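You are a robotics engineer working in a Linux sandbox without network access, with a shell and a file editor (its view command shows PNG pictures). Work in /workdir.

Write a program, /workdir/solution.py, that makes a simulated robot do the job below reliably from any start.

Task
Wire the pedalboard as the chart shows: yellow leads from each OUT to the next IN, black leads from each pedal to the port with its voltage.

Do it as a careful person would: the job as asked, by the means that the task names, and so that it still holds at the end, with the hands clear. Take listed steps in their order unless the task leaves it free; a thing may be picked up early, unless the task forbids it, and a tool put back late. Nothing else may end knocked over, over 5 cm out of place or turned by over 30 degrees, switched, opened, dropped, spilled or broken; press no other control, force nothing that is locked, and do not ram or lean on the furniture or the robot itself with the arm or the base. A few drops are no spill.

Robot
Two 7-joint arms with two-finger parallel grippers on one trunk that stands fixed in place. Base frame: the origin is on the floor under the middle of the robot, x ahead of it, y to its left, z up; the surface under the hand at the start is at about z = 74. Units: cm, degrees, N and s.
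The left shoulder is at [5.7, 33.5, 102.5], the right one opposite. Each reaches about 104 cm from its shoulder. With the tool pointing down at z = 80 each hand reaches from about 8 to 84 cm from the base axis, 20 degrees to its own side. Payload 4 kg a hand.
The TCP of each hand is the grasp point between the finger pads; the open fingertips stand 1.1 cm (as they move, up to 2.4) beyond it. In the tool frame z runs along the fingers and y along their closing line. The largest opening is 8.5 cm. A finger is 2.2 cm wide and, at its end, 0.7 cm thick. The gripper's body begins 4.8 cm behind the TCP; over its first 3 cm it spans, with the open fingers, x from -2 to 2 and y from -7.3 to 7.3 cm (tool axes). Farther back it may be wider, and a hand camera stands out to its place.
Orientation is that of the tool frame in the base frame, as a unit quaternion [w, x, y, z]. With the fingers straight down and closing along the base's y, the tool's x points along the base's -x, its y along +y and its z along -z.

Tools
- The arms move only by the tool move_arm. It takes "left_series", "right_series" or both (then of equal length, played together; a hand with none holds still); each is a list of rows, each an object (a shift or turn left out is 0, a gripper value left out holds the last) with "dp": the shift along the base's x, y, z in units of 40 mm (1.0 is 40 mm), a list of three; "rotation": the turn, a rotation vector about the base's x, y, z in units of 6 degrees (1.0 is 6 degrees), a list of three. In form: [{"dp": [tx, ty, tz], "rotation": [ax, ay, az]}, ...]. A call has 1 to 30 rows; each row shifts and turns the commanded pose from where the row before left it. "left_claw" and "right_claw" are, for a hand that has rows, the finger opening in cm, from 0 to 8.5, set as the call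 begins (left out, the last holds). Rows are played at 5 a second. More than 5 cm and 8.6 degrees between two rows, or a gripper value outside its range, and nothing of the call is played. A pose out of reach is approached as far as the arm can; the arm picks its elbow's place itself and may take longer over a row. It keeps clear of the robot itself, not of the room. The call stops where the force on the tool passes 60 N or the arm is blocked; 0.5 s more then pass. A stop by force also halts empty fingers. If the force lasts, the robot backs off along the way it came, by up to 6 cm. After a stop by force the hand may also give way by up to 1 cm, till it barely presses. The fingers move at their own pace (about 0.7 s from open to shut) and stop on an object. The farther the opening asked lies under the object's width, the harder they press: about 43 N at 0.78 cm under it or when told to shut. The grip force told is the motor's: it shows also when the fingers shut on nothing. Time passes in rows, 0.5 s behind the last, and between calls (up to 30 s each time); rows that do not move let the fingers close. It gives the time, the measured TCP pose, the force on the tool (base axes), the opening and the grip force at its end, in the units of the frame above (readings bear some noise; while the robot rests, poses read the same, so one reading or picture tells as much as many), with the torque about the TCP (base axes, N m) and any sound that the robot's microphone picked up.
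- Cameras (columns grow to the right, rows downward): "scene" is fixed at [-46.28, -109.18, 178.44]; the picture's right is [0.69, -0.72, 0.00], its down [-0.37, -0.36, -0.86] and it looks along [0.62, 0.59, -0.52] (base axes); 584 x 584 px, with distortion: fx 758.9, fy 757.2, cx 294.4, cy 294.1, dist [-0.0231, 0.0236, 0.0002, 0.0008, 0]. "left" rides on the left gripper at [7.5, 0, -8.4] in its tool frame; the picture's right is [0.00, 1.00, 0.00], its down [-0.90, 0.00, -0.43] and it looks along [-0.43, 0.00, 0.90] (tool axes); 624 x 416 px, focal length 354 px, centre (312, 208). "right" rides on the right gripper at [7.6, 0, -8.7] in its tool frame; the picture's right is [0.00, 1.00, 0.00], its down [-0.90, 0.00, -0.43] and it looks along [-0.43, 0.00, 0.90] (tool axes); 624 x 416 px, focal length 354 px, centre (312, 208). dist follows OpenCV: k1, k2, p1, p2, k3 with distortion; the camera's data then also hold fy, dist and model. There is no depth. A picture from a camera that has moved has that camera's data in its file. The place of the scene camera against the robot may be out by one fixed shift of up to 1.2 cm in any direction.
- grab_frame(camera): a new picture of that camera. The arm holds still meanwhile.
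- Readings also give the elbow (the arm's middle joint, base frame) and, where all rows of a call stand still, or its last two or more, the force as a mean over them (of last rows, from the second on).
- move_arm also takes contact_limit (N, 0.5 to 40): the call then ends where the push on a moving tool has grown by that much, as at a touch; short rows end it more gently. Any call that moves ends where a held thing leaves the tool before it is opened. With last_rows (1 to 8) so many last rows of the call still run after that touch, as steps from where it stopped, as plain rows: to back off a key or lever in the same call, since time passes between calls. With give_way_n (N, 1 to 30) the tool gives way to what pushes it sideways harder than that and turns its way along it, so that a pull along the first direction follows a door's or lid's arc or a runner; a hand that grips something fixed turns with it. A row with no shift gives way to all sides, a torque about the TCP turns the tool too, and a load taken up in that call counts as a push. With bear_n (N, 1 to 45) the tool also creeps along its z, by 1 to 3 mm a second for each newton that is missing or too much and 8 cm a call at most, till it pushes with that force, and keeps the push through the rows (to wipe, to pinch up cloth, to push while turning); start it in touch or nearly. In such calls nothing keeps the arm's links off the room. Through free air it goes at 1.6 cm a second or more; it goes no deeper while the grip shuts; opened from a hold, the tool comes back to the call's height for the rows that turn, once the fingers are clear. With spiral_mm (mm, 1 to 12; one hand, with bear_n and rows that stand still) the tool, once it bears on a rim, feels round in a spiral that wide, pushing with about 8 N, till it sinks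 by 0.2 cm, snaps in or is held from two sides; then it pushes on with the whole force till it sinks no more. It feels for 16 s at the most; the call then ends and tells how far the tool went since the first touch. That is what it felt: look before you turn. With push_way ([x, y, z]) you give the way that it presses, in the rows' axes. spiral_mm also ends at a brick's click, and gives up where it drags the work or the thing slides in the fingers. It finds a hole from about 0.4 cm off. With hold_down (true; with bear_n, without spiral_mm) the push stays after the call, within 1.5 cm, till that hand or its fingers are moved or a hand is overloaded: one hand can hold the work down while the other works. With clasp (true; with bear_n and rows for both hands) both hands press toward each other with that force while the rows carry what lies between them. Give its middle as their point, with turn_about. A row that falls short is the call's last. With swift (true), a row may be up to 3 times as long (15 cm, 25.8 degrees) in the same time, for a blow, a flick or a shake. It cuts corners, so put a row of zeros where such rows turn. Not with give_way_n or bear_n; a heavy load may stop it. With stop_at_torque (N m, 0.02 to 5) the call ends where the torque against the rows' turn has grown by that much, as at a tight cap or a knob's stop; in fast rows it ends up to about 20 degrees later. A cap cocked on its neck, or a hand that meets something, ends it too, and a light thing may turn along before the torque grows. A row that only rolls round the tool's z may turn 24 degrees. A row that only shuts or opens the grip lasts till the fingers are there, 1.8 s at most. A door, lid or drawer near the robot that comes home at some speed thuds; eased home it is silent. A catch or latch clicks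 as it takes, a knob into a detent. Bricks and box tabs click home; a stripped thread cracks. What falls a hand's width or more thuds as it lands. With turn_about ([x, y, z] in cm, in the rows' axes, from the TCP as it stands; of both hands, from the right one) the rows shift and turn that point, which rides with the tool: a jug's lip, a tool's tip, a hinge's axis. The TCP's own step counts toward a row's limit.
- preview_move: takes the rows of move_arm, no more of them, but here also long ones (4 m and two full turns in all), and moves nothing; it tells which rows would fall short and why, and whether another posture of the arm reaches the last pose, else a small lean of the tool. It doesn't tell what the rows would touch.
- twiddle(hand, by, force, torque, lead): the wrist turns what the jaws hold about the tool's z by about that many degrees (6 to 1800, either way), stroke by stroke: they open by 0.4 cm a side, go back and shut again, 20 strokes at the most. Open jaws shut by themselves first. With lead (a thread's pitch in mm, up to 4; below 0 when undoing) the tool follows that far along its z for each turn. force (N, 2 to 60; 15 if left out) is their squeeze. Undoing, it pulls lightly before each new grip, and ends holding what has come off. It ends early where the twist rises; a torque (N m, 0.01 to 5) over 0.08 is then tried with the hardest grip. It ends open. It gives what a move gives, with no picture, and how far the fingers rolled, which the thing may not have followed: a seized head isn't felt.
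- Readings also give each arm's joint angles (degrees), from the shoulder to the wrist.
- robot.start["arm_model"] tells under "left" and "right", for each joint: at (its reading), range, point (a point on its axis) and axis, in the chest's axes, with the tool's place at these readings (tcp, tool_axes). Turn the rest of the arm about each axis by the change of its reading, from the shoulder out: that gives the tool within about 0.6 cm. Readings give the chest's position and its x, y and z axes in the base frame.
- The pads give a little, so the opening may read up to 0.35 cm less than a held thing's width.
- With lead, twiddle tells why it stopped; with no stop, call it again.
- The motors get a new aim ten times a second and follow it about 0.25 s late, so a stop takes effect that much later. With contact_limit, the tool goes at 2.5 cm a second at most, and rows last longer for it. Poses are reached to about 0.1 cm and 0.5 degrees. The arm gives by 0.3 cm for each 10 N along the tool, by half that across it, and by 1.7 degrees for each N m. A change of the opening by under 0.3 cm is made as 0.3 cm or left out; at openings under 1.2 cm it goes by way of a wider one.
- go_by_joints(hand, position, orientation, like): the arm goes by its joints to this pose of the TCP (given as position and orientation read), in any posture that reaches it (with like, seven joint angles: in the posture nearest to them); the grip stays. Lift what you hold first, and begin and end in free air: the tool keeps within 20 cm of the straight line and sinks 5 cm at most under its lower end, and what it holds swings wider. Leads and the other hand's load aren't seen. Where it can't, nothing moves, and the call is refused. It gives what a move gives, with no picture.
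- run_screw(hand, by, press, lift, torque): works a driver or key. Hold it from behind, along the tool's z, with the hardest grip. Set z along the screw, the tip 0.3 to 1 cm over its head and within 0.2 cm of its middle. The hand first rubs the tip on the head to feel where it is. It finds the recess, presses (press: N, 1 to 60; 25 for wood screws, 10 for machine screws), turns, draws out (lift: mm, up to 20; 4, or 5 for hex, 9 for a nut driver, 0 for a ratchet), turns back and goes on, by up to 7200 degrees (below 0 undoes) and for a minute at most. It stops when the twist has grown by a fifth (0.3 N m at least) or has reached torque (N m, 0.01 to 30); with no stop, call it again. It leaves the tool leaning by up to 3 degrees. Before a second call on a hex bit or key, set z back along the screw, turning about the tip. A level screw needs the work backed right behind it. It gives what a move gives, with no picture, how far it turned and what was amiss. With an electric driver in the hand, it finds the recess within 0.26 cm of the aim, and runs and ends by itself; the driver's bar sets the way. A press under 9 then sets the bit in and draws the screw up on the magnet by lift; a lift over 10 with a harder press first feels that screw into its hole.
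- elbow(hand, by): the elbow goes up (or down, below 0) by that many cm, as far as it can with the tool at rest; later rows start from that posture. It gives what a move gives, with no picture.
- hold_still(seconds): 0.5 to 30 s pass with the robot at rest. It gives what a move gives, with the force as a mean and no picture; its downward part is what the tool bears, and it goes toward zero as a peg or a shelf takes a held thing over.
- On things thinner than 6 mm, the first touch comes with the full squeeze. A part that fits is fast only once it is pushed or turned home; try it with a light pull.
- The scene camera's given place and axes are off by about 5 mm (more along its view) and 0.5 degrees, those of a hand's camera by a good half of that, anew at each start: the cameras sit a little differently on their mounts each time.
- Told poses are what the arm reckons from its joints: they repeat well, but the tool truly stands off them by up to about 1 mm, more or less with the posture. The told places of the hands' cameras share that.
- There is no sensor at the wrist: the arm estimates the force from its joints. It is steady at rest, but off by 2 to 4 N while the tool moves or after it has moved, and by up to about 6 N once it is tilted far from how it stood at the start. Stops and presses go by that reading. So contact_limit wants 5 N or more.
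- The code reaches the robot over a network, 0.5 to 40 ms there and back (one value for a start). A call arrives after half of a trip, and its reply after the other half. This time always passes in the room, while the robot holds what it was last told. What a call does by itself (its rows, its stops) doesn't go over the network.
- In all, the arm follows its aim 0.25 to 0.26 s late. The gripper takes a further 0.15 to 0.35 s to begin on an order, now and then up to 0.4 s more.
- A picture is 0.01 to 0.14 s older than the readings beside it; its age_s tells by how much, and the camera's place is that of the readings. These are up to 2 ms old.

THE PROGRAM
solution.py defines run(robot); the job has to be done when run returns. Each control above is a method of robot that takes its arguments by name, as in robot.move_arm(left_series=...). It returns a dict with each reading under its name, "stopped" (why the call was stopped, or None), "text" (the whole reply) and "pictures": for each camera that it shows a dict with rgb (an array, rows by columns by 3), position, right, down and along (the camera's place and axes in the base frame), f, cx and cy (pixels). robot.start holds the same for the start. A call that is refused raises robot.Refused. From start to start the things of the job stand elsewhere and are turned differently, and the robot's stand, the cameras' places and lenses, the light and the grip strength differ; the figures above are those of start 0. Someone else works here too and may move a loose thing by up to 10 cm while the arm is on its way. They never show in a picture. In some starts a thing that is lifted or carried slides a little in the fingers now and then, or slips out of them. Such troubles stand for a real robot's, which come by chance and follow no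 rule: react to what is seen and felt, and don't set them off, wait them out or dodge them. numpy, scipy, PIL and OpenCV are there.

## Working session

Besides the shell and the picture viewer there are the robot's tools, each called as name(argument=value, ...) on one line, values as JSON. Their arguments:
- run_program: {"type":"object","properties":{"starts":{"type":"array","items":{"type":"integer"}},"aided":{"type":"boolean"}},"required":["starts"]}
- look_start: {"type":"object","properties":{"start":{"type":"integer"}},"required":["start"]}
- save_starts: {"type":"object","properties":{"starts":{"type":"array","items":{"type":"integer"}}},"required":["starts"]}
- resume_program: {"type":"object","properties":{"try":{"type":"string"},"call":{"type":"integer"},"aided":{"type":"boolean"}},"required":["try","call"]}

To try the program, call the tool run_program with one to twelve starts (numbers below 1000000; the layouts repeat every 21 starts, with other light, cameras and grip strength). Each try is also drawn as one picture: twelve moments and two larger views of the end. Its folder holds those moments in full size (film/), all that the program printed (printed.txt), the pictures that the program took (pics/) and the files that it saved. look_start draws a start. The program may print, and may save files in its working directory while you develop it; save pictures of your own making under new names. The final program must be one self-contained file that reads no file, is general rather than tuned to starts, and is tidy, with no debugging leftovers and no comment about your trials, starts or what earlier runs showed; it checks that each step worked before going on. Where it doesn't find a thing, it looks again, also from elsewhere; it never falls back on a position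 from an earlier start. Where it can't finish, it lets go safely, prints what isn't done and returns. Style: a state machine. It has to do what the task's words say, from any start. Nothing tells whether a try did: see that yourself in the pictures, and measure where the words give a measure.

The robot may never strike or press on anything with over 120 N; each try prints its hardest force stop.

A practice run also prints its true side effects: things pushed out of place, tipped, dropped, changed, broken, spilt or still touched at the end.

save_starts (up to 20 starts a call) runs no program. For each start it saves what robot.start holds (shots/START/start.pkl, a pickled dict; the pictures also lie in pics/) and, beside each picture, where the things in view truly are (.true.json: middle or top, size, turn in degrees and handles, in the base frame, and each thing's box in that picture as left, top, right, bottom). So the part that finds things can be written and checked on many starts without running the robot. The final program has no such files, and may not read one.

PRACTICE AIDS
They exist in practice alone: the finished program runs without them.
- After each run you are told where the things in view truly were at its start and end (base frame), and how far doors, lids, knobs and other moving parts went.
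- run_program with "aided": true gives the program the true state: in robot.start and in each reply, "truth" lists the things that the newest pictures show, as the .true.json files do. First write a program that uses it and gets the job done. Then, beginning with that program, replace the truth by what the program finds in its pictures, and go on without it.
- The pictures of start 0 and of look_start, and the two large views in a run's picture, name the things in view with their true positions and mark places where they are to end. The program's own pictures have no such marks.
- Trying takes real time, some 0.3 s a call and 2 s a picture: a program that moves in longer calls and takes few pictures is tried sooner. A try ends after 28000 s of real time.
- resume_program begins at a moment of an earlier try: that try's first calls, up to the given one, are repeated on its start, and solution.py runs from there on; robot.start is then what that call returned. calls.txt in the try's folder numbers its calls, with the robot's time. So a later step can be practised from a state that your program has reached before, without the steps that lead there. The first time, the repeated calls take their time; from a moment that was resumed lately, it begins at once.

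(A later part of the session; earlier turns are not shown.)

run_program(starts=[90,76,74,79,83,84,44,47,49,50,52,54], aided=false)

```text
start 90: the program ran to its end; ended at 997 s after 484 calls; force stops 0; side effects: none; picture: runs/021_start90/film.png
truly, at the start (base frame, cm): patch lead middle [26.6, 51.4, 74.4]; patch plug middle [14.7, 64.0, 74.7], turned 43.0 degrees; patch plug middle [38.5, 38.8, 74.7], turned 43.0 degrees; patch lead middle [33.6, 50.6, 74.4]; patch plug middle [21.5, 63.0, 74.7], turned 44.0 degrees; patch plug middle [45.8, 38.2, 74.7], turned 44.0 degrees; patch lead middle [37.0, 59.1, 74.4]; patch plug middle [24.4, 71.1, 74.7], turned 46.0 degrees; patch plug middle [49.5, 47.1, 74.7], turned 46.0 degrees; power lead middle [73.2, 17.9, 74.3]; power plug middle [60.3, 31.3, 74.6], turned 44.0 degrees; power plug middle [86.0, 4.5, 74.6], turned 44.0 degrees; power lead middle [57.9, 18.5, 74.3]; power plug middle [46.4, 33.1, 74.6], turned 39.0 degrees; power plug middle [69.9, 4.3, 74.6], turned 44.0 degrees; power lead middle [60.5, 16.6, 74.4]
truly, at the end (base frame, cm): patch lead middle [33.5, 52.0, 76.7]; patch plug middle [38.9, 60.5, 78.1], turned -45.0 degrees; patch plug middle [43.0, 56.4, 78.1], turned 135.0 degrees; patch lead middle [49.3, 39.0, 77.2]; patch plug middle [47.4, 52.0, 78.1], turned -45.0 degrees; patch plug middle [62.5, 36.9, 78.1], turned 135.0 degrees; patch lead middle [62.9, 22.3, 77.6]; patch plug middle [66.9, 32.5, 78.1], turned 135.0 degrees; patch plug middle [72.0, 27.3, 78.1], turned -45.0 degrees; power lead middle [52.2, 32.1, 76.6]; power plug middle [54.2, 43.7, 78.1], turned -45.0 degrees; power plug middle [63.9, 33.9, 78.1], turned 135.0 degrees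; power lead middle [37.6, 48.3, 77.1]; power plug middle [36.0, 61.9, 78.1], turned -44.0 degrees; power plug middle [51.5, 46.4, 78.1], turned 135.0 degrees; power lead middle [44.4, 40.5, 76.9]
moves 22 setbacks 0 plugged 12 open 0 sim 997 wall 1903

start 76: the program ran to its end; ended at 905 s after 461 calls; force stops 0; side effects: none; picture: runs/021_start76/film.png
truly, at the start (base frame, cm): patch lead middle [54.4, 14.4, 74.4]; patch plug middle [54.5, 31.8, 74.7], turned 0.0 degrees; patch plug middle [54.3, -2.9, 74.7], turned 0.0 degrees; patch lead middle [68.3, 16.9, 74.4]; patch plug middle [68.4, 34.3, 74.7], turned 0.0 degrees; patch plug middle [68.2, -0.4, 74.7], turned 0.0 degrees; patch lead middle [61.1, 15.6, 74.4]; patch plug middle [60.3, 32.9, 74.7], turned 2.0 degrees; patch plug middle [61.8, -1.8, 74.7], turned 2.0 degrees; power lead middle [54.2, -29.7, 74.3]; power plug middle [54.8, -11.2, 74.6], turned -2.0 degrees; power plug middle [53.6, -48.3, 74.6], turned -2.0 degrees; power lead middle [62.3, -40.0, 74.3]; power plug middle [58.1, -21.9, 74.6], turned 13.0 degrees; power plug middle [66.4, -58.1, 74.6], turned 13.0 degrees; power lead middle [63.2, -25.8, 74.3]
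truly, at the end (base frame, cm): patch lead middle [60.4, 13.1, 76.8]; patch plug middle [70.2, 15.3, 78.1], turned -90.0 degrees; patch plug middle [70.2, 9.5, 78.1], turned 90.0 degrees; patch lead middle [60.4, -27.6, 77.0]; patch plug middle [70.2, -24.3, 78.1], turned -90.0 degrees; patch plug middle [70.2, -31.6, 78.1], turned 90.0 degrees; patch lead middle [62.5, -7.3, 77.0]; patch plug middle [70.2, 3.3, 78.1], turned -90.0 degrees; patch plug middle [70.2, -18.1, 78.1], turned 89.0 degrees; power lead middle [60.8, 7.7, 77.1]; power plug middle [69.2, 18.4, 78.1], turned -90.0 degrees; power plug middle [69.2, -3.6, 78.1], turned 90.0 degrees; power lead middle [60.0, -2.6, 76.7]; power plug middle [69.2, 6.4, 78.0], turned -89.0 degrees; power plug middle [69.2, -11.2, 78.1], turned 90.0 degrees; power lead middle [59.6, -14.3, 76.2]
moves 22 setbacks 0 plugged 12 open 0 sim 905 wall 1803

start 74: the program ran to its end; ended at 1454 s after 719 calls; force stops 0; side effects: none; picture: runs/021_start74/film.png
truly, at the start (base frame, cm): patch lead middle [67.2, 19.5, 74.4]; patch plug middle [67.2, 36.9, 74.7], turned 1.0 degrees; patch plug middle [66.9, 2.1, 74.7], turned 0.0 degrees; patch lead middle [58.4, 26.5, 74.4]; patch plug middle [58.9, 43.8, 74.7], turned -2.0 degrees; patch plug middle [58.0, 9.2, 74.7], turned -2.0 degrees; patch lead middle [65.1, 29.1, 74.4]; patch plug middle [64.5, 46.4, 74.7], turned 2.0 degrees; patch plug middle [65.9, 11.7, 74.7], turned 4.0 degrees; power lead middle [54.5, -22.7, 74.3]; power plug middle [53.1, -4.2, 74.6], turned 4.0 degrees; power plug middle [55.9, -41.2, 74.6], turned 4.0 degrees; power lead middle [63.3, -11.5, 74.3]; power plug middle [61.4, 7.0, 74.6], turned 7.0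 degrees; power plug middle [65.5, -29.9, 74.6], turned 8.0 degrees; power lead middle [67.7, -26.2, 74.3]
truly, at the end (base frame, cm): patch lead middle [60.4, -17.5, 77.0]; patch plug middle [70.2, -14.3, 78.1], turned -90.0 degrees; patch plug middle [70.2, -21.6, 78.1], turned 90.0 degrees; patch lead middle [62.4, 2.7, 77.1]; patch plug middle [70.2, 13.3, 78.1], turned -89.0 degrees; patch plug middle [70.2, -8.1, 78.1], turned 90.0 degrees; patch lead middle [60.5, 23.1, 76.6]; patch plug middle [70.2, 25.3, 78.1], turned -90.0 degrees; patch plug middle [70.2, 19.5, 78.1], turned 90.0 degrees; power lead middle [60.8, 17.6, 76.9]; power plug middle [69.2, 28.4, 78.1], turned -90.0 degrees; power plug middle [69.2, 6.4, 78.0], turned 90.0 degrees; power lead middle [60.0, 8.1, 76.6]; power plug middle [69.2, 16.4, 78.1], turned -92.0 degrees; power plug middle [69.2, -1.2, 78.0], turned 99.0 degrees; power lead middle [59.5, -4.3, 76.6]
moves 35 setbacks 10 plugged 12 open 0 sim 1454 wall 2624

start 79: the program ran to its end; ended at 1206 s after 591 calls; force stops 0; side effects: none; picture: runs/021_start79/film.png
truly, at the start (base frame, cm): patch lead middle [67.9, 23.8, 74.4]; patch plug middle [67.4, 41.1, 74.7], turned -1.0 degrees; patch plug middle [69.8, 6.5, 74.7], turned 8.0 degrees; patch lead middle [57.5, 12.3, 74.4]; patch plug middle [57.2, 29.7, 74.7], turned 1.0 degrees; patch plug middle [58.0, -5.0, 74.7], turned 1.0 degrees; patch lead middle [65.5, 9.0, 74.4]; patch plug middle [64.4, 26.3, 74.7], turned 4.0 degrees; patch plug middle [66.9, -8.3, 74.7], turned 5.0 degrees; power lead middle [64.9, -43.3, 74.4]; power plug middle [65.8, -24.8, 74.5], turned -2.0 degrees; power plug middle [63.8, -61.8, 74.5],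 turned -3.0 degrees; power lead middle [60.0, -31.3, 74.3]; power plug middle [59.3, -12.7, 74.6], turned 2.0 degrees; power plug middle [60.6, -49.8, 74.6], turned 2.0 degrees; power lead middle [63.7, -35.0, 74.3]
truly, at the end (base frame, cm): patch lead middle [60.2, 12.1, 77.7]; patch plug middle [70.2, 15.3, 78.1], turned 90.0 degrees; patch plug middle [70.2, 9.5, 78.1], turned -90.0 degrees; patch lead middle [62.5, -7.3, 77.1]; patch plug middle [70.2, 3.3, 78.1], turned -90.0 degrees; patch plug middle [70.2, -18.1, 78.1], turned 90.0 degrees; patch lead middle [60.4, -27.6, 77.0]; patch plug middle [70.2, -24.3, 78.1], turned -90.0 degrees; patch plug middle [70.2, -31.6, 78.1], turned 90.0 degrees; power lead middle [60.0, -2.2, 76.4]; power plug middle [69.2, 6.4, 78.1], turned -90.0 degrees; power plug middle [69.2, -11.2, 78.0], turned 91.0 degrees; power lead middle [59.6, -13.7, 76.5]; power plug middle [69.2, -7.4, 78.1], turned -90.0 degrees; power plug middle [69.2, -21.2, 78.1], turned 90.0 degrees; power lead middle [60.9, 7.1, 76.5]
moves 29 setbacks 3 plugged 12 open 0 sim 1206 wall 2291

start 83: the program ran to its end; ended at 1056 s after 530 calls; force stops 0; side effects: none; picture: runs/021_start83/film.png
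truly, at the start (base frame, cm): patch lead middle [53.9, 17.3, 74.4]; patch plug middle [53.6, 34.6, 74.7], turned 1.0 degrees; patch plug middle [54.1, -0.1, 74.7], turned 1.0 degrees; patch lead middle [59.0, 15.5, 74.4]; patch plug middle [59.8, 32.9, 74.7], turned -3.0 degrees; patch plug middle [58.1, -1.8, 74.7], turned -3.0 degrees; patch lead middle [65.2, 13.2, 74.4]; patch plug middle [64.3, 30.5, 74.7], turned 3.0 degrees; patch plug middle [66.2, -4.2, 74.7], turned 3.0 degrees; power lead middle [56.0, -30.8, 74.3]; power plug middle [56.2, -12.2, 74.6], turned -1.0 degrees; power plug middle [55.8, -49.3, 74.6], turned -1.0 degrees; power lead middle [69.4, -37.9, 74.3]; power plug middle [68.3, -19.3, 74.6], turned 4.0 degrees; power plug middle [70.7, -56.4, 74.6], turned 4.0 degrees; power lead middle [61.9, -32.4, 74.3]
truly, at the end (base frame, cm): patch lead middle [60.4, 13.1, 76.6]; patch plug middle [70.2, 15.3, 78.1], turned -90.0 degrees; patch plug middle [70.2, 9.5, 78.1], turned 90.0 degrees; patch lead middle [62.4, -7.3, 77.1]; patch plug middle [70.2, 3.3, 78.1], turned -90.0 degrees; patch plug middle [70.2, -18.1, 78.1], turned 90.0 degrees; patch lead middle [60.2, -28.6, 77.6]; patch plug middle [70.2, -24.3, 78.1], turned 90.0 degrees; patch plug middle [70.2, -31.6, 78.1], turned -90.0 degrees; power lead middle [60.8, 7.7, 77.0]; power plug middle [69.2, 18.4, 78.0], turned -89.0 degrees; power plug middle [69.2, -3.6, 78.1], turned 90.0 degrees; power lead middle [59.8, -13.5, 76.3]; power plug middle [69.2, -7.4, 78.0], turned -89.0 degrees; power plug middle [69.2, -21.2, 78.1], turned 89.0 degrees; power lead middle [60.0, -2.0, 76.7]
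moves 26 setbacks 3 plugged 12 open 0 sim 1056 wall 1947

start 84: the program ran to its end; ended at 46 s after 33 calls; force stops 0; side effects: none; picture: runs/021_start84/film.png
truly, at the start (base frame, cm): patch lead middle [53.7, 21.0, 74.4]; patch plug middle [55.0, 38.3, 74.7], turned -4.0 degrees; patch plug middle [52.5, 3.7, 74.7], turned -4.0 degrees; patch lead middle [68.0, 26.3, 74.4]; patch plug middle [68.9, 43.6, 74.7], turned -3.0 degrees; patch plug middle [67.1, 8.9, 74.7], turned -3.0 degrees; patch lead middle [63.7, 23.3, 74.4]; patch plug middle [64.8, 40.6, 74.7], turned -4.0 degrees; patch plug middle [62.6, 6.0, 74.7], turned -4.0 degrees; power lead middle [67.6, -20.1, 74.3]; power plug middle [66.8, -1.7, 74.5], turned 0.0 degrees; power plug middle [65.9, -38.2, 74.6], turned -19.0 degrees; power lead middle [68.5, -35.3, 74.3]; power plug middle [68.8, -16.8, 74.6], turned 1.0 degrees; power plug middle [68.2, -53.9, 74.5], turned -1.0 degrees; power lead middle [62.8, -23.7, 74.3]
truly, at the end (base frame, cm): patch lead middle [53.7, 21.0, 74.4]; patch plug middle [55.0, 38.3, 74.7], turned -4.0 degrees; patch plug middle [52.5, 3.7, 74.7], turned -4.0 degrees; patch lead middle [68.0, 26.3, 74.4]; patch plug middle [68.9, 43.6, 74.7], turned -3.0 degrees; patch plug middle [67.1, 8.9, 74.7], turned -3.0 degrees; patch lead middle [63.7, 23.3, 74.4]; patch plug middle [64.8, 40.6, 74.7], turned -4.0 degrees; patch plug middle [62.6, 6.0, 74.7], turned -4.0 degrees; power lead middle [67.6, -20.1, 74.3]; power plug middle [66.8, -1.7, 74.5], turned 0.0 degrees; power plug middle [65.9, -38.2, 74.6], turned -19.0 degrees; power lead middle [68.5, -35.3, 74.3]; power plug middle [68.8, -16.8, 74.6], turned 1.0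 degrees; power plug middle [68.2, -53.9, 74.5], turned -1.0 degrees; power lead middle [62.8, -23.7, 74.3]
Not done: the board, its sockets or the chart could not be read; nothing was wired.
moves 0 setbacks 0 plugged 0 open 0 sim 46 wall 81

start 44: the program ran to its end; ended at 864 s after 452 calls; force stops 0; side effects: none; picture: runs/021_start44/film.png
truly, at the start (base frame, cm): patch lead middle [55.0, 19.5, 74.4]; patch plug middle [54.3, 36.8, 74.7], turned 3.0 degrees; patch plug middle [55.8, 2.1, 74.7], turned 3.0 degrees; patch lead middle [67.2, 11.8, 74.4]; patch plug middle [66.7, 29.1, 74.7], turned 2.0 degrees; patch plug middle [67.7, -5.5, 74.7], turned 2.0 degrees; patch lead middle [64.2, 22.7, 74.4]; patch plug middle [63.4, 40.0, 74.7], turned 3.0 degrees; patch plug middle [65.0, 5.4, 74.7], turned 3.0 degrees; power lead middle [54.7, -26.7, 74.3]; power plug middle [55.1, -8.1, 74.6], turned -1.0 degrees; power plug middle [54.3, -45.3, 74.6], turned -1.0 degrees; power lead middle [61.8, -33.4, 74.3]; power plug middle [65.2, -15.1, 74.6], turned -10.0 degrees; power plug middle [58.2, -51.6, 74.5], turned -11.0 degrees; power lead middle [66.0, -25.8, 74.3]
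truly, at the end (base frame, cm): patch lead middle [60.4, 18.1, 76.7]; patch plug middle [70.2, 20.3, 78.1], turned -90.0 degrees; patch plug middle [70.2, 14.5, 78.1], turned 90.0 degrees; patch lead middle [60.4, -22.6, 77.0]; patch plug middle [70.2, -19.3, 78.1], turned -90.0 degrees; patch plug middle [70.2, -26.6, 78.1], turned 90.0 degrees; patch lead middle [62.4, -2.3, 77.1]; patch plug middle [70.2, 8.3, 78.1], turned -90.0 degrees; patch plug middle [70.2, -13.1, 78.1], turned 90.0 degrees; power lead middle [60.8, 12.7, 77.0]; power plug middle [69.2, 23.4, 78.0], turned -89.0 degrees; power plug middle [69.2, 1.4, 78.1], turned 90.0 degrees; power lead middle [59.6, -9.3, 76.5]; power plug middle [69.2, -2.4, 78.1], turned -90.0 degrees; power plug middle [69.2, -16.2, 78.1], turned 90.0 degrees; power lead middle [60.0, 2.9, 76.8]
moves 21 setbacks 1 plugged 12 open 0 sim 864 wall 1714

start 47: the program ran to its end; ended at 911 s after 456 calls; force stops 0; side effects: none; picture: runs/021_start47/film.png
truly, at the start (base frame, cm): patch lead middle [54.7, 6.9, 74.4]; patch plug middle [54.2, 24.2, 74.7], turned 2.0 degrees; patch plug middle [55.3, -10.5, 74.7], turned 2.0 degrees; patch lead middle [66.0, 14.7, 74.7]; patch plug middle [69.8, 31.5, 74.7], turned 173.0 degrees; patch plug middle [59.5, -1.4, 74.7], turned 151.0 degrees; patch lead middle [62.7, 10.6, 74.7]; patch plug middle [62.4, 28.0, 74.7], turned 180.0 degrees; patch plug middle [65.2, -6.5, 74.7], turned -170.0 degrees; power lead middle [53.8, -41.4, 74.3]; power plug middle [52.3, -22.8, 74.6], turned 5.0 degrees; power plug middle [55.3, -59.9, 74.6], turned 5.0 degrees; power lead middle [59.3, -37.4, 74.3]; power plug middle [59.9, -18.9, 74.6],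 turned -2.0 degrees; power plug middle [58.6, -56.0, 74.6], turned -2.0 degrees; power lead middle [65.0, -42.0, 74.3]
truly, at the end (base frame, cm): patch lead middle [60.4, 7.7, 76.8]; patch plug middle [70.2, 10.3, 78.1], turned -90.0 degrees; patch plug middle [70.2, 4.5, 78.1], turned 90.0 degrees; patch lead middle [62.5, -12.6, 77.5]; patch plug middle [70.2, -1.7, 78.1], turned 90.0 degrees; patch plug middle [70.2, -23.1, 78.1], turned -90.0 degrees; patch lead middle [60.4, -32.6, 77.0]; patch plug middle [70.2, -29.3, 78.1], turned -90.0 degrees; patch plug middle [70.2, -36.6, 78.1], turned 91.0 degrees; power lead middle [60.8, 2.8, 77.3]; power plug middle [69.2, 13.4, 78.0], turned -90.0 degrees; power plug middle [69.2, -8.6, 78.1], turned 90.0 degrees; power lead middle [59.9, -7.0, 77.1]; power plug middle [69.2, 1.4, 78.1], turned -90.0 degrees; power plug middle [69.2, -16.2, 78.1], turned 90.0 degrees; power lead middle [59.7, -19.4, 76.5]
moves 22 setbacks 0 plugged 12 open 0 sim 911 wall 1774

start 49: the program ran to its end; ended at 854 s after 434 calls; force stops 0; side effects: none; picture: runs/021_start49/film.png
truly, at the start (base frame, cm): patch lead middle [66.4, 24.6, 74.5]; patch plug middle [68.7, 41.8, 74.7], turned -6.0 degrees; patch plug middle [61.1, 8.3, 74.7], turned -26.0 degrees; patch lead middle [58.6, 11.6, 74.4]; patch plug middle [58.5, 29.0, 74.7], turned 0.0 degrees; patch plug middle [58.8, -5.7, 74.7], turned 1.0 degrees; patch lead middle [65.2, 12.8, 74.5]; patch plug middle [68.6, 29.7, 74.7], turned -15.0 degrees; patch plug middle [64.0, -4.5, 74.7], turned -1.0 degrees; power lead middle [52.5, -24.9, 74.3]; power plug middle [53.0, -6.3, 74.6], turned -2.0 degrees; power plug middle [52.0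, -43.5, 74.6], turned -2.0 degrees; power lead middle [58.0, -35.2, 74.3]; power plug middle [59.8, -16.7, 74.6], turned -6.0 degrees; power plug middle [56.1, -53.7, 74.6], turned -6.0 degrees; power lead middle [62.2, -33.6, 74.3]
truly, at the end (base frame, cm): patch lead middle [60.4, 13.1, 76.7]; patch plug middle [70.2, 15.3, 78.1], turned -90.0 degrees; patch plug middle [70.2, 9.5, 78.1], turned 90.0 degrees; patch lead middle [60.4, -27.6, 77.0]; patch plug middle [70.2, -24.3, 78.1], turned -90.0 degrees; patch plug middle [70.2, -31.6, 78.1], turned 91.0 degrees; patch lead middle [62.5, -7.1, 77.0]; patch plug middle [70.2, 3.3, 78.1], turned -90.0 degrees; patch plug middle [70.2, -18.1, 78.1], turned 90.0 degrees; power lead middle [60.8, 7.8, 77.0]; power plug middle [69.2, 18.4, 78.1], turned -90.0 degrees; power plug middle [69.2, -3.6, 78.1], turned 90.0 degrees; power lead middle [59.6, -14.0, 76.3]; power plug middle [69.2, -7.4, 78.1], turned -90.0 degrees; power plug middle [69.2, -21.2, 78.0], turned 91.0 degrees; power lead middle [60.0, -2.0, 76.6]
moves 20 setbacks 1 plugged 12 open 0 sim 854 wall 1665

start 50: the program ran to its end; ended at 1240 s after 610 calls; force stops 0; side effects: none; picture: runs/021_start50/film.png
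truly, at the start (base frame, cm): patch lead middle [55.9, 8.5, 74.4]; patch plug middle [56.0, 25.9, 74.7], turned 0.0 degrees; patch plug middle [55.9, -8.8, 74.7], turned 0.0 degrees; patch lead middle [69.8, 15.3, 74.4]; patch plug middle [73.7, 32.2, 74.7], turned -14.0 degrees; patch plug middle [67.3, -1.9, 74.7], turned -5.0 degrees; patch lead middle [63.5, 8.1, 74.4]; patch plug middle [63.4, 25.5, 74.7], turned 0.0 degrees; patch plug middle [63.6, -9.2, 74.7], turned 0.0 degrees; power lead middle [64.5, -43.6, 74.3]; power plug middle [60.9, -25.3, 74.6], turned 11.0 degrees; power plug middle [68.1, -61.8, 74.6], turned 11.0 degrees; power lead middle [67.1, -33.6, 74.3]; power plug middle [66.6, -15.0, 74.6], turned 1.0 degrees; power plug middle [67.5, -52.1, 74.6], turned 0.0 degrees; power lead middle [60.8, -35.6, 74.3]
truly, at the end (base frame, cm): patch lead middle [60.4, 8.1, 76.8]; patch plug middle [70.2, 10.3, 78.1], turned -90.0 degrees; patch plug middle [70.2, 4.5, 78.1], turned 90.0 degrees; patch lead middle [60.3, -33.3, 77.6]; patch plug middle [70.2, -29.3, 78.1], turned 89.0 degrees; patch plug middle [70.2, -36.6, 78.1], turned -89.0 degrees; patch lead middle [62.5, -12.3, 77.0]; patch plug middle [70.2, -1.7, 78.1], turned -90.0 degrees; patch plug middle [70.2, -23.1, 78.1], turned 90.0 degrees; power lead middle [60.0, -7.0, 76.7]; power plug middle [69.2, 1.4, 78.1], turned -90.0 degrees; power plug middle [69.2, -16.2, 78.0], turned 90.0 degrees; power lead middle [59.6, -19.1, 76.3]; power plug middle [69.2, -12.4, 78.1], turned -90.0 degrees; power plug middle [69.2, -26.2, 78.0], turned 90.0 degrees; power lead middle [60.8, 2.8, 77.0]
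moves 28 setbacks 6 plugged 12 open 0 sim 1240 wall 2234

start 52: the program ran to its end; ended at 1010 s after 510 calls; force stops 0; side effects: none; picture: runs/021_start52/film.png
truly, at the start (base frame, cm): patch lead middle [67.6, 17.7, 74.4]; patch plug middle [67.8, 35.0, 74.7], turned -1.0 degrees; patch plug middle [67.4, 0.3, 74.7], turned -1.0 degrees; patch lead middle [58.8, 17.0, 74.4]; patch plug middle [59.7, 34.4, 74.7], turned -3.0 degrees; patch plug middle [57.9, -0.3, 74.7], turned -3.0 degrees; patch lead middle [62.6, 18.7, 74.4]; patch plug middle [63.2, 36.0, 74.7], turned -2.0 degrees; patch plug middle [61.9, 1.3, 74.7], turned -2.0 degrees; power lead middle [59.6, -35.8, 74.3]; power plug middle [61.9, -17.4, 74.5], turned -4.0 degrees; power plug middle [58.6, -54.4, 74.5], turned 2.0 degrees; power lead middle [55.2, -28.4, 74.5]; power plug middle [60.4, -10.6, 74.5], turned -16.0 degrees; power plug middle [51.0, -46.5, 74.5], turned -14.0 degrees; power lead middle [66.1, -32.4, 74.3]
truly, at the end (base frame, cm): patch lead middle [60.4, 18.1, 76.6]; patch plug middle [70.2, 20.3, 78.1], turned -90.0 degrees; patch plug middle [70.2, 14.5, 78.1], turned 90.0 degrees; patch lead middle [60.2, -23.5, 77.5]; patch plug middle [70.2, -19.3, 78.1], turned 91.0 degrees; patch plug middle [70.2, -26.6, 78.1], turned -90.0 degrees; patch lead middle [62.4, -2.3, 77.0]; patch plug middle [70.2, 8.3, 78.1], turned -90.0 degrees; patch plug middle [70.2, -13.1, 78.1], turned 90.0 degrees; power lead middle [60.8, 12.8, 77.0]; power plug middle [69.2, 23.4, 78.0], turned -91.0 degrees; power plug middle [69.2, 1.4, 78.1], turned 90.0 degrees; power lead middle [60.0, 3.0, 76.7]; power plug middle [69.2, 11.4, 78.0],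 turned -91.0 degrees; power plug middle [69.2, -6.2, 78.1], turned 90.0 degrees; power lead middle [59.7, -9.1, 76.3]
moves 25 setbacks 0 plugged 12 open 0 sim 1010 wall 1879

start 54: the program ran to its end; ended at 892 s after 466 calls; force stops 0; side effects: none; picture: runs/021_start54/film.png
truly, at the start (base frame, cm): patch lead middle [52.7, 15.1, 74.4]; patch plug middle [52.2, 32.4, 74.7], turned 2.0 degrees; patch plug middle [53.2, -2.2, 74.7], turned 2.0 degrees; patch lead middle [69.2, 19.4, 74.4]; patch plug middle [71.1, 36.6, 74.7], turned -6.0 degrees; patch plug middle [67.3, 2.1, 74.7], turned -6.0 degrees; patch lead middle [63.9, 12.2, 74.4]; patch plug middle [66.2, 29.4, 74.7], turned -8.0 degrees; patch plug middle [61.6, -5.0, 74.7], turned -8.0 degrees; power lead middle [54.5, -31.7, 74.3]; power plug middle [54.7, -13.2, 74.6], turned 0.0 degrees; power plug middle [54.4, -50.3, 74.6], turned 0.0 degrees; power lead middle [63.7, -34.4, 74.3]; power plug middle [67.2, -16.2, 74.5], turned -1.0 degrees; power plug middle [59.5, -52.5, 74.5], turned -3.0 degrees; power lead middle [62.7, -31.7, 74.3]
truly, at the end (base frame, cm): patch lead middle [60.4, 13.1, 76.7]; patch plug middle [70.2, 15.3, 78.1], turned -90.0 degrees; patch plug middle [70.2, 9.5, 78.1], turned 90.0 degrees; patch lead middle [60.4, -27.6, 77.0]; patch plug middle [70.2, -24.3, 78.1], turned -90.0 degrees; patch plug middle [70.2, -31.6, 78.1], turned 91.0 degrees; patch lead middle [62.5, -7.3, 76.9]; patch plug middle [70.2, 3.3, 78.1], turned -90.0 degrees; patch plug middle [70.2, -18.1, 78.1], turned 90.0 degrees; power lead middle [60.8, 7.7, 77.0]; power plug middle [69.2, 18.4, 78.1], turned -90.0 degrees; power plug middle [69.2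, -3.6, 78.0], turned 90.0 degrees; power lead middle [59.6, -14.1, 76.4]; power plug middle [69.2, -7.4, 78.0], turned -90.0 degrees; power plug middle [69.2, -21.2, 78.0], turned 92.0 degrees; power lead middle [60.0, -2.6, 76.5]
moves 21 setbacks 1 plugged 12 open 0 sim 892 wall 1846
```

```bash
cd /workdir; cat src/d_board.py
```

```text
# ---------------------------------------------------------------- the board and the chart

PEDALS, SUPPLY, AMP = ("red", "blue", "green"), "grey", "brown"
FRONT_COLOURS = {"red": (1.0, 0.31, 0.22), "blue": (0.45, 0.65, 1.0), "green": (0.53, 1.0, 0.51),
                 "grey": (1.0, 0.93, 0.84), "brown": (1.0, 0.61, 0.35)}
BOARD_H, SOCKET_H = 2.2, 4.1


def box_feet(picture):
    """Points where a coloured box stands on the black board."""
    value = picture.rgb.max(-1)
    coloured = np.any(list(colour_masks(picture.rgb).values()), axis=0)
    solid = cv2.erode(coloured.astype(np.uint8), np.ones((2, 5), np.uint8)) > 0
    feet = solid[7:] & coloured[5:-2] & ~coloured[4:-3] & (value[1:-6] < 0.5 * value[7:])
    rows, columns = np.nonzero(feet)
    points = picture.ground(np.stack([columns, rows + 4.5], -1), BOARD_H)
    return points[picture.shows(points) & (gap(points, picture.eye) < 90)]


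def rough_board(pictures):
    """The board's frame (in the pictures' frame) from the line of the boxes' fronts, or None."""
    points = np.vstack([box_feet(picture) for picture in pictures])
    if len(points) < 60:
        return None
    lines = []
    for yaw in np.arange(-85.0, 85.0):
        counts, edges = np.histogram(points @ heading(yaw), np.arange(-50.0, 200.0, 0.5))
        counts = np.convolve(counts, [1, 2, 2, 2, 1], "same")
        lines.append((counts.max(), yaw, edges[counts.argmax()] + 0.25))
    _, yaw, distance = max(lines)
    points = points[np.abs(points @ heading(yaw) - distance) < 1.5]
    along = points @ heading(yaw + 90.0)
    first, last = np.percentile(along, [2, 98])
    if len(points) < 60 or last - first < 35:
        return None
    slope, distance = np.polyfit(along, points @ heading(yaw), 1)
    middle = (first + last) / 2
    return Frame((distance + slope * middle) * heading(yaw) + middle * heading(yaw + 90.0),
                 yaw - math.degrees(math.atan(slope)))


# The printed labels, one character for 0.125 cm.
VOLTAGES = ("9V", "12V", "18V")
LABEL_NAMES = ("IN", "OUT") + VOLTAGES
LABEL_PRINT = """\
                      |                      |                      |                      |                      |
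      .. .+   +.      |  .++.  ..   ......++ |      +++ .+.  .+.    |   .+.   ++. ..   ..  |   .+.  .+++ ++   ++  |
      ++ +#+  #.      | +#++#+ .#   #++++#++.|     +#+#+.#+  +#     |  .##.  #++#..#.  ++  |  +##. .#++#..#.  ++  |
      ++ ++#. #.      | #+  .#..#   ++  +#   |     ++ .#.++  ++     |  ..#.  .  ++ #. .#.  |  ..#. .#. +. +. .#.  |
      ++ ++++ #.      |.#.   ++.#   #+  +#   |     ++.+#..#..#.     |    #.    .#. ++ .#   |    #.  ++++  ++ ++   |
      ++ ++.#.#.      |.#.   ++.#   #+  .#   |     .##+#. +.++      |    #.   +#.  .#.++   |    #+  ++++. .#.+.   |
      ++ ++ ++#.      | ++  .#..#. .#.  .#   |      . +#  ++++      |    #.  .#.    +++.   |    ++ .#. ++  +++.   |
      ++ #+ .##.      | .#++#+  +#+#+.  +#   |     +#+#+  .##.      |  ..#+..#+...  +#+    |  .+#++.#++#+  +#+    |
      ++ +.  .+.      |  .++.    .+..   ..   |      +++    +.       |  +++++.+++++  .+.    |  +++++ .++.   .+.    |
                      |                      |                      |                      |                      |"""
FACE_CELL = 0.0625
LABELS = [cv2.resize(np.array([[" .+#".index(mark) for mark in line.split("|")[index]]
                               for line in LABEL_PRINT.splitlines()], np.float32),
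                     None, fx=2, fy=2, interpolation=cv2.INTER_CUBIC) for index in range(len(LABEL_NAMES))]
LABEL_RISE = 1.45               # from a socket up to the middle of its label


@dataclass
class Sighting:
    """A socket in one picture."""
    picture: Picture
    pixel: np.ndarray
    v: float
    box: str
    label_match: np.ndarray

    @property
    def key(self):
        """What tells this socket from the others; a pedal has one power socket, whatever its voltage."""
        label = LABEL_NAMES[self.label_match.argmax()]
        return self.box, "power" if label in VOLTAGES and self.box != SUPPLY else label


@dataclass(frozen=True)
class Socket:
    box: str
    label: str
    v: float

    def __str__(self):
        return f"{self.box} {self.label}"

    @property
    def mouth(self):
        return np.array([0.0, self.v, SOCKET_H])


def sight_sockets(picture):
    """Dark discs under a label on the boxes' fronts."""
    corner = np.array([0.0, picture.eye[1] + 32.0, SOCKET_H + 4.0])
    points = grid(corner, -FACE_CELL * UP, -FACE_CELL * LEFTWARD, 104, 1024)
    face, shown = picture.sample(picture.rgb, points), picture.shows(points)
    value = face.max(-1)
    radius = np.hypot(*np.mgrid[-10:11, -10:11]) * FACE_CELL
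    disc = cv2.matchTemplate(value, np.clip((radius - 0.33) / 0.1 + 0.5, 0, 1).astype(np.float32), cv2.TM_CCOEFF_NORMED)
    disc = np.pad(disc, 10)
    print_match = [np.pad(cv2.matchTemplate(face.min(-1), label, cv2.TM_CCOEFF_NORMED), ((10, 9), (22, 21)))
                   for label in LABELS]
    sightings = []
    for row, column in np.argwhere((disc > 0.6) & (disc == cv2.dilate(disc, np.ones((15, 15), np.uint8)))):
        label_row = row - round(LABEL_RISE / FACE_CELL)
        if label_row < 10 or not shown[label_row - 8:row + 8, max(column - 20, 0):column + 21].all():
            continue
        match = np.array([scores[label_row - 4:label_row + 5, column - 4:column + 5].max() for scores in print_match])
        colour = np.median(face[row - 6:row + 2, np.r_[column - 10:column - 8, column + 9:column + 11]], axis=(0, 1))
        if match.max() > 0.6 and value[row, column] < 0.7 * colour.max():
            place = (points[row, column] - FACE_CELL * peak_offset(*disc[row - 1:row + 2, column]) * UP
                     - FACE_CELL * peak_offset(*disc[row, column - 1:column + 2]) * LEFTWARD)
            box = min(FRONT_COLOURS, key=lambda name: np.linalg.norm(colour / colour.max() - FRONT_COLOURS[name]))
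            sightings.append(Sighting(picture, picture.project(place), place[1], box, match))
    return sightings


MOUNT_SPREAD = np.array([0.4, 0.4, 0.8, 0.4, 0.4, 0.4])
PIXEL_SPREAD, FINGER_SPREAD = 0.3, 0.05
JACK_SPAN = 6.2                 # between a pedal's IN and OUT


def calibrate(arms, pictures):
    """Fit each arm's board frame, its camera's mount and the sockets' places to the pictures.

    Returns {key: (v, summed label match)} for the sockets that fit.
    """
    for picture in pictures:
        picture.locate(arms.frames[picture.hand], arms.mounts[picture.hand])
    views = [view for view in map(sight_sockets, pictures) if view]
    sightings = [sighting for view in views for sighting in view]
    keys = sorted({sighting.key for sighting in sightings})
    if len(keys) < 4:
        return {}
    which = [[keys.index(sighting.key) for sighting in view] for view in views]
    pixels = np.array([sighting.pixel for sighting in sightings])
    jack_pairs = [(keys.index((pedal, "IN")), keys.index((pedal, "OUT"))) for pedal in PEDALS
                  if (pedal, "IN") in keys and (pedal, "OUT") in keys]

    by_hand = [[picture for picture in pictures if picture.hand == hand] for hand in HANDS]
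    fingertips = [(own[0], sight_fingertips(own)) for own in by_hand if own]

    def unpack(values):
        per_hand = dict(zip(HANDS, values[:20].reshape(2, 10)))
        frames = {hand: Frame(arms.frames[hand].base(own[:3]), arms.frames[hand].yaw + own[3])
                  for hand, own in per_hand.items()}
        return frames, {hand: own[4:] for hand, own in per_hand.items()}, values[20:]

    def misfit(values):
        frames, mounts, places = unpack(values)
        mouths = np.outer(places, LEFTWARD) + SOCKET_H * UP
        for picture in pictures:
            picture.locate(frames[picture.hand], mounts[picture.hand])
        seen = [view[0].picture.project(mouths[indices]) for view, indices in zip(views, which)]
        ties = [(picture.project(picture.fingertips) - corners).ravel() / FINGER_SPREAD
                for picture, corners in fingertips if corners is not None]
        left, right = (frames[hand] for hand in HANDS)
        spans = np.array([abs(places[a] - places[b]) for a, b in jack_pairs])
        return np.concatenate([(np.vstack(seen) - pixels).ravel() / PIXEL_SPREAD, *ties,
                               *(mounts[hand] / MOUNT_SPREAD for hand in HANDS), (spans - JACK_SPAN) / 0.003,
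                               (left.origin - right.origin) / 0.3, [(left.yaw - right.yaw) / 0.2, values[1]]])

    guess = np.concatenate([*(np.append(np.zeros(4), arms.mounts[hand]) for hand in HANDS),
                            [np.median([s.v for s in sightings if s.key == key]) for key in keys]])
    fit = least_squares(misfit, guess, loss="soft_l1", f_scale=2.0)
    arms.frames, arms.mounts, places = unpack(fit.x)
    errors = np.linalg.norm(fit.fun[:pixels.size].reshape(-1, 2), axis=1) * PIXEL_SPREAD
    sockets = {}
    for key, v in zip(keys, places):
        matches = [s.label_match for s, error in zip(sightings, errors) if s.key == key and error < 2.0]
        if matches:
            sockets[key] = v, np.mean(matches, axis=0)
    return sockets


def chart_row(picture):
    """The colours of the chart's row of boxes from left to right, or None."""
    blobs = []
    for colour, mask in colour_masks(picture.rgb).items():
        closed = cv2.morphologyEx(mask.astype(np.uint8), cv2.MORPH_CLOSE, np.ones((5, 5), np.uint8))
        boxes = cv2.connectedComponentsWithStats(closed)[2][1:]
        middles = boxes[:, :2] + boxes[:, 2:4] / 2
        blobs.append([(colour, box[2] * box[3], middle) for box, middle in zip(boxes, middles)
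                      if 250 < box[4] < 4000 and picture.ground(middle, 6.0)[0] > 20.0])
    for row in itertools.product(*blobs):
        colours, areas, middles = zip(*sorted(row, key=lambda blob: -blob[2][0]))
        steps = np.diff(middles, axis=0)
        if max(areas) < 3 * min(areas) and np.abs(np.diff(steps, axis=0)).max() < 0.4 * np.abs(steps[:, 0]).min():
            return list(colours)
    return None


def name_sockets(found):
    """The sockets by box and label, each pedal with a voltage of its own; None if any is missing."""
    wanted = ([(pedal, label) for pedal in PEDALS for label in ("IN", "OUT", "power")]
              + [(SUPPLY, voltage) for voltage in VOLTAGES] + [(AMP, "IN")])
    if any(key not in found for key in wanted):
        return None
    voltages = max(itertools.permutations(VOLTAGES), key=lambda order: sum(
        found[pedal, "power"][1][LABEL_NAMES.index(voltage)] for pedal, voltage in zip(PEDALS, order)))
    return {(box, label): Socket(box, voltages[PEDALS.index(box)] if label == "power" else label, found[box, label][0])
            for box, label in wanted}


class Board:
    """The boxes' shapes around the sockets that were found, and the table's edges."""

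    def __init__(self, sockets):
        self.sockets = sockets
        middles = {box: np.mean([socket.v for socket in sockets.values() if socket.box == box]) for box in FRONT_COLOURS}
        self.middle = middles[SUPPLY]
        amp = middles[AMP]
        boxes = [((0, middles[pedal] - 4.6, BOARD_H), (11, middles[pedal] + 4.6, 6.5)) for pedal in PEDALS]
        boxes += [((5, middles[pedal] - 4.0, 6.5), (11, middles[pedal] + 4.0, 8.6)) for pedal in PEDALS]
        boxes += [((0, self.middle - 6.5, BOARD_H), (11, self.middle + 6.5, 6.5)),
                  ((0, amp - 11.6, BOARD_H), (11, amp + 3.0, 14.6)), ((-1.7, amp - 10.3, 3.5), (0, amp - 4.9, 5.7))]
        right, left = min(low[1] for low, _ in boxes) - 1.4, max(high[1] for _, high in boxes) + 1.4
        boxes += [((-0.4, right, 0.4), (13, left, BOARD_H)), ((3.5, right - 2.6, 0), (9, left + 2.6, 0.8))]
        self.boxes = np.array(boxes, float)
        self.skin = np.vstack([box_skin(low, high) for low, high in self.boxes])
        self.front = self.right = self.left = None
        self.edges_known = False

    def clearance(self, points):
        """How far points are from the nearest box."""
        points = np.asarray(points)[..., None, :]
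        outside = np.maximum(np.maximum(self.boxes[:, 0] - points, points - self.boxes[:, 1]), 0.0)
        return np.linalg.norm(outside, axis=-1).min(-1)

    def margin(self, points):
        """How far points are inside the table's edges."""
        u, v = points[..., 0], points[..., 1]
        return np.minimum(u - self.front, np.minimum(v - self.right, self.left - v))

    def find_edges(self, pictures):
        """Measure how far the table goes on; False if the pictures show too little of it."""
        self.front = -10.0 - table_reach(pictures, (-10.0, self.middle - 45.0), -INWARD, 90.0 * LEFTWARD)
        self.left, self.right = (
            self.middle + side * (30.0 + table_reach(pictures, (-2.0, self.middle + side * 30.0), side * LEFTWARD,
                                                     (self.front + 3.0) * INWARD)) for side in (1.0, -1.0))
        self.edges_known = self.front < -14.0 and self.left - self.right > 90.0
        return self.edges_known


def box_skin(low, high):
    """Points about 1 cm apart on a box's front, top and sides."""
    points = np.stack(np.meshgrid(*(np.linspace(a, b, int(b - a) + 2) for a, b in zip(low, high))), -1).reshape(-1, 3)
    return points[(points[:, :2] == low[:2]).any(1) | (points[:, 1:] == high[1:]).any(1)]


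def table_reach(pictures, corner, outward, across):
    """How far outward from a line on the table its colour ends, or the view of it."""
    points = grid(np.append(corner, 0.0), 0.2 * outward, across / 100, 250, 100)
    steps, shown = np.zeros((2, 247, 100), bool)
    for picture in pictures:
        bare = median_filter(picture.sample(picture.rgb, points), size=(21, 1, 1))         # without the leads
        colour, inside = np.log(bare + 5.0), picture.shows(points)
        inside = inside[3:] & inside[:-3]
        steps |= inside & (np.abs(colour[3:] - colour[:-3]).max(-1) > 0.15)
        shown |= inside
    ends = (steps.sum(1) > 0.8 * shown.sum(1)) | (shown.mean(1) < 0.3)
    return 0.2 * (np.argmax(np.append(ends, True)) + 2)
```

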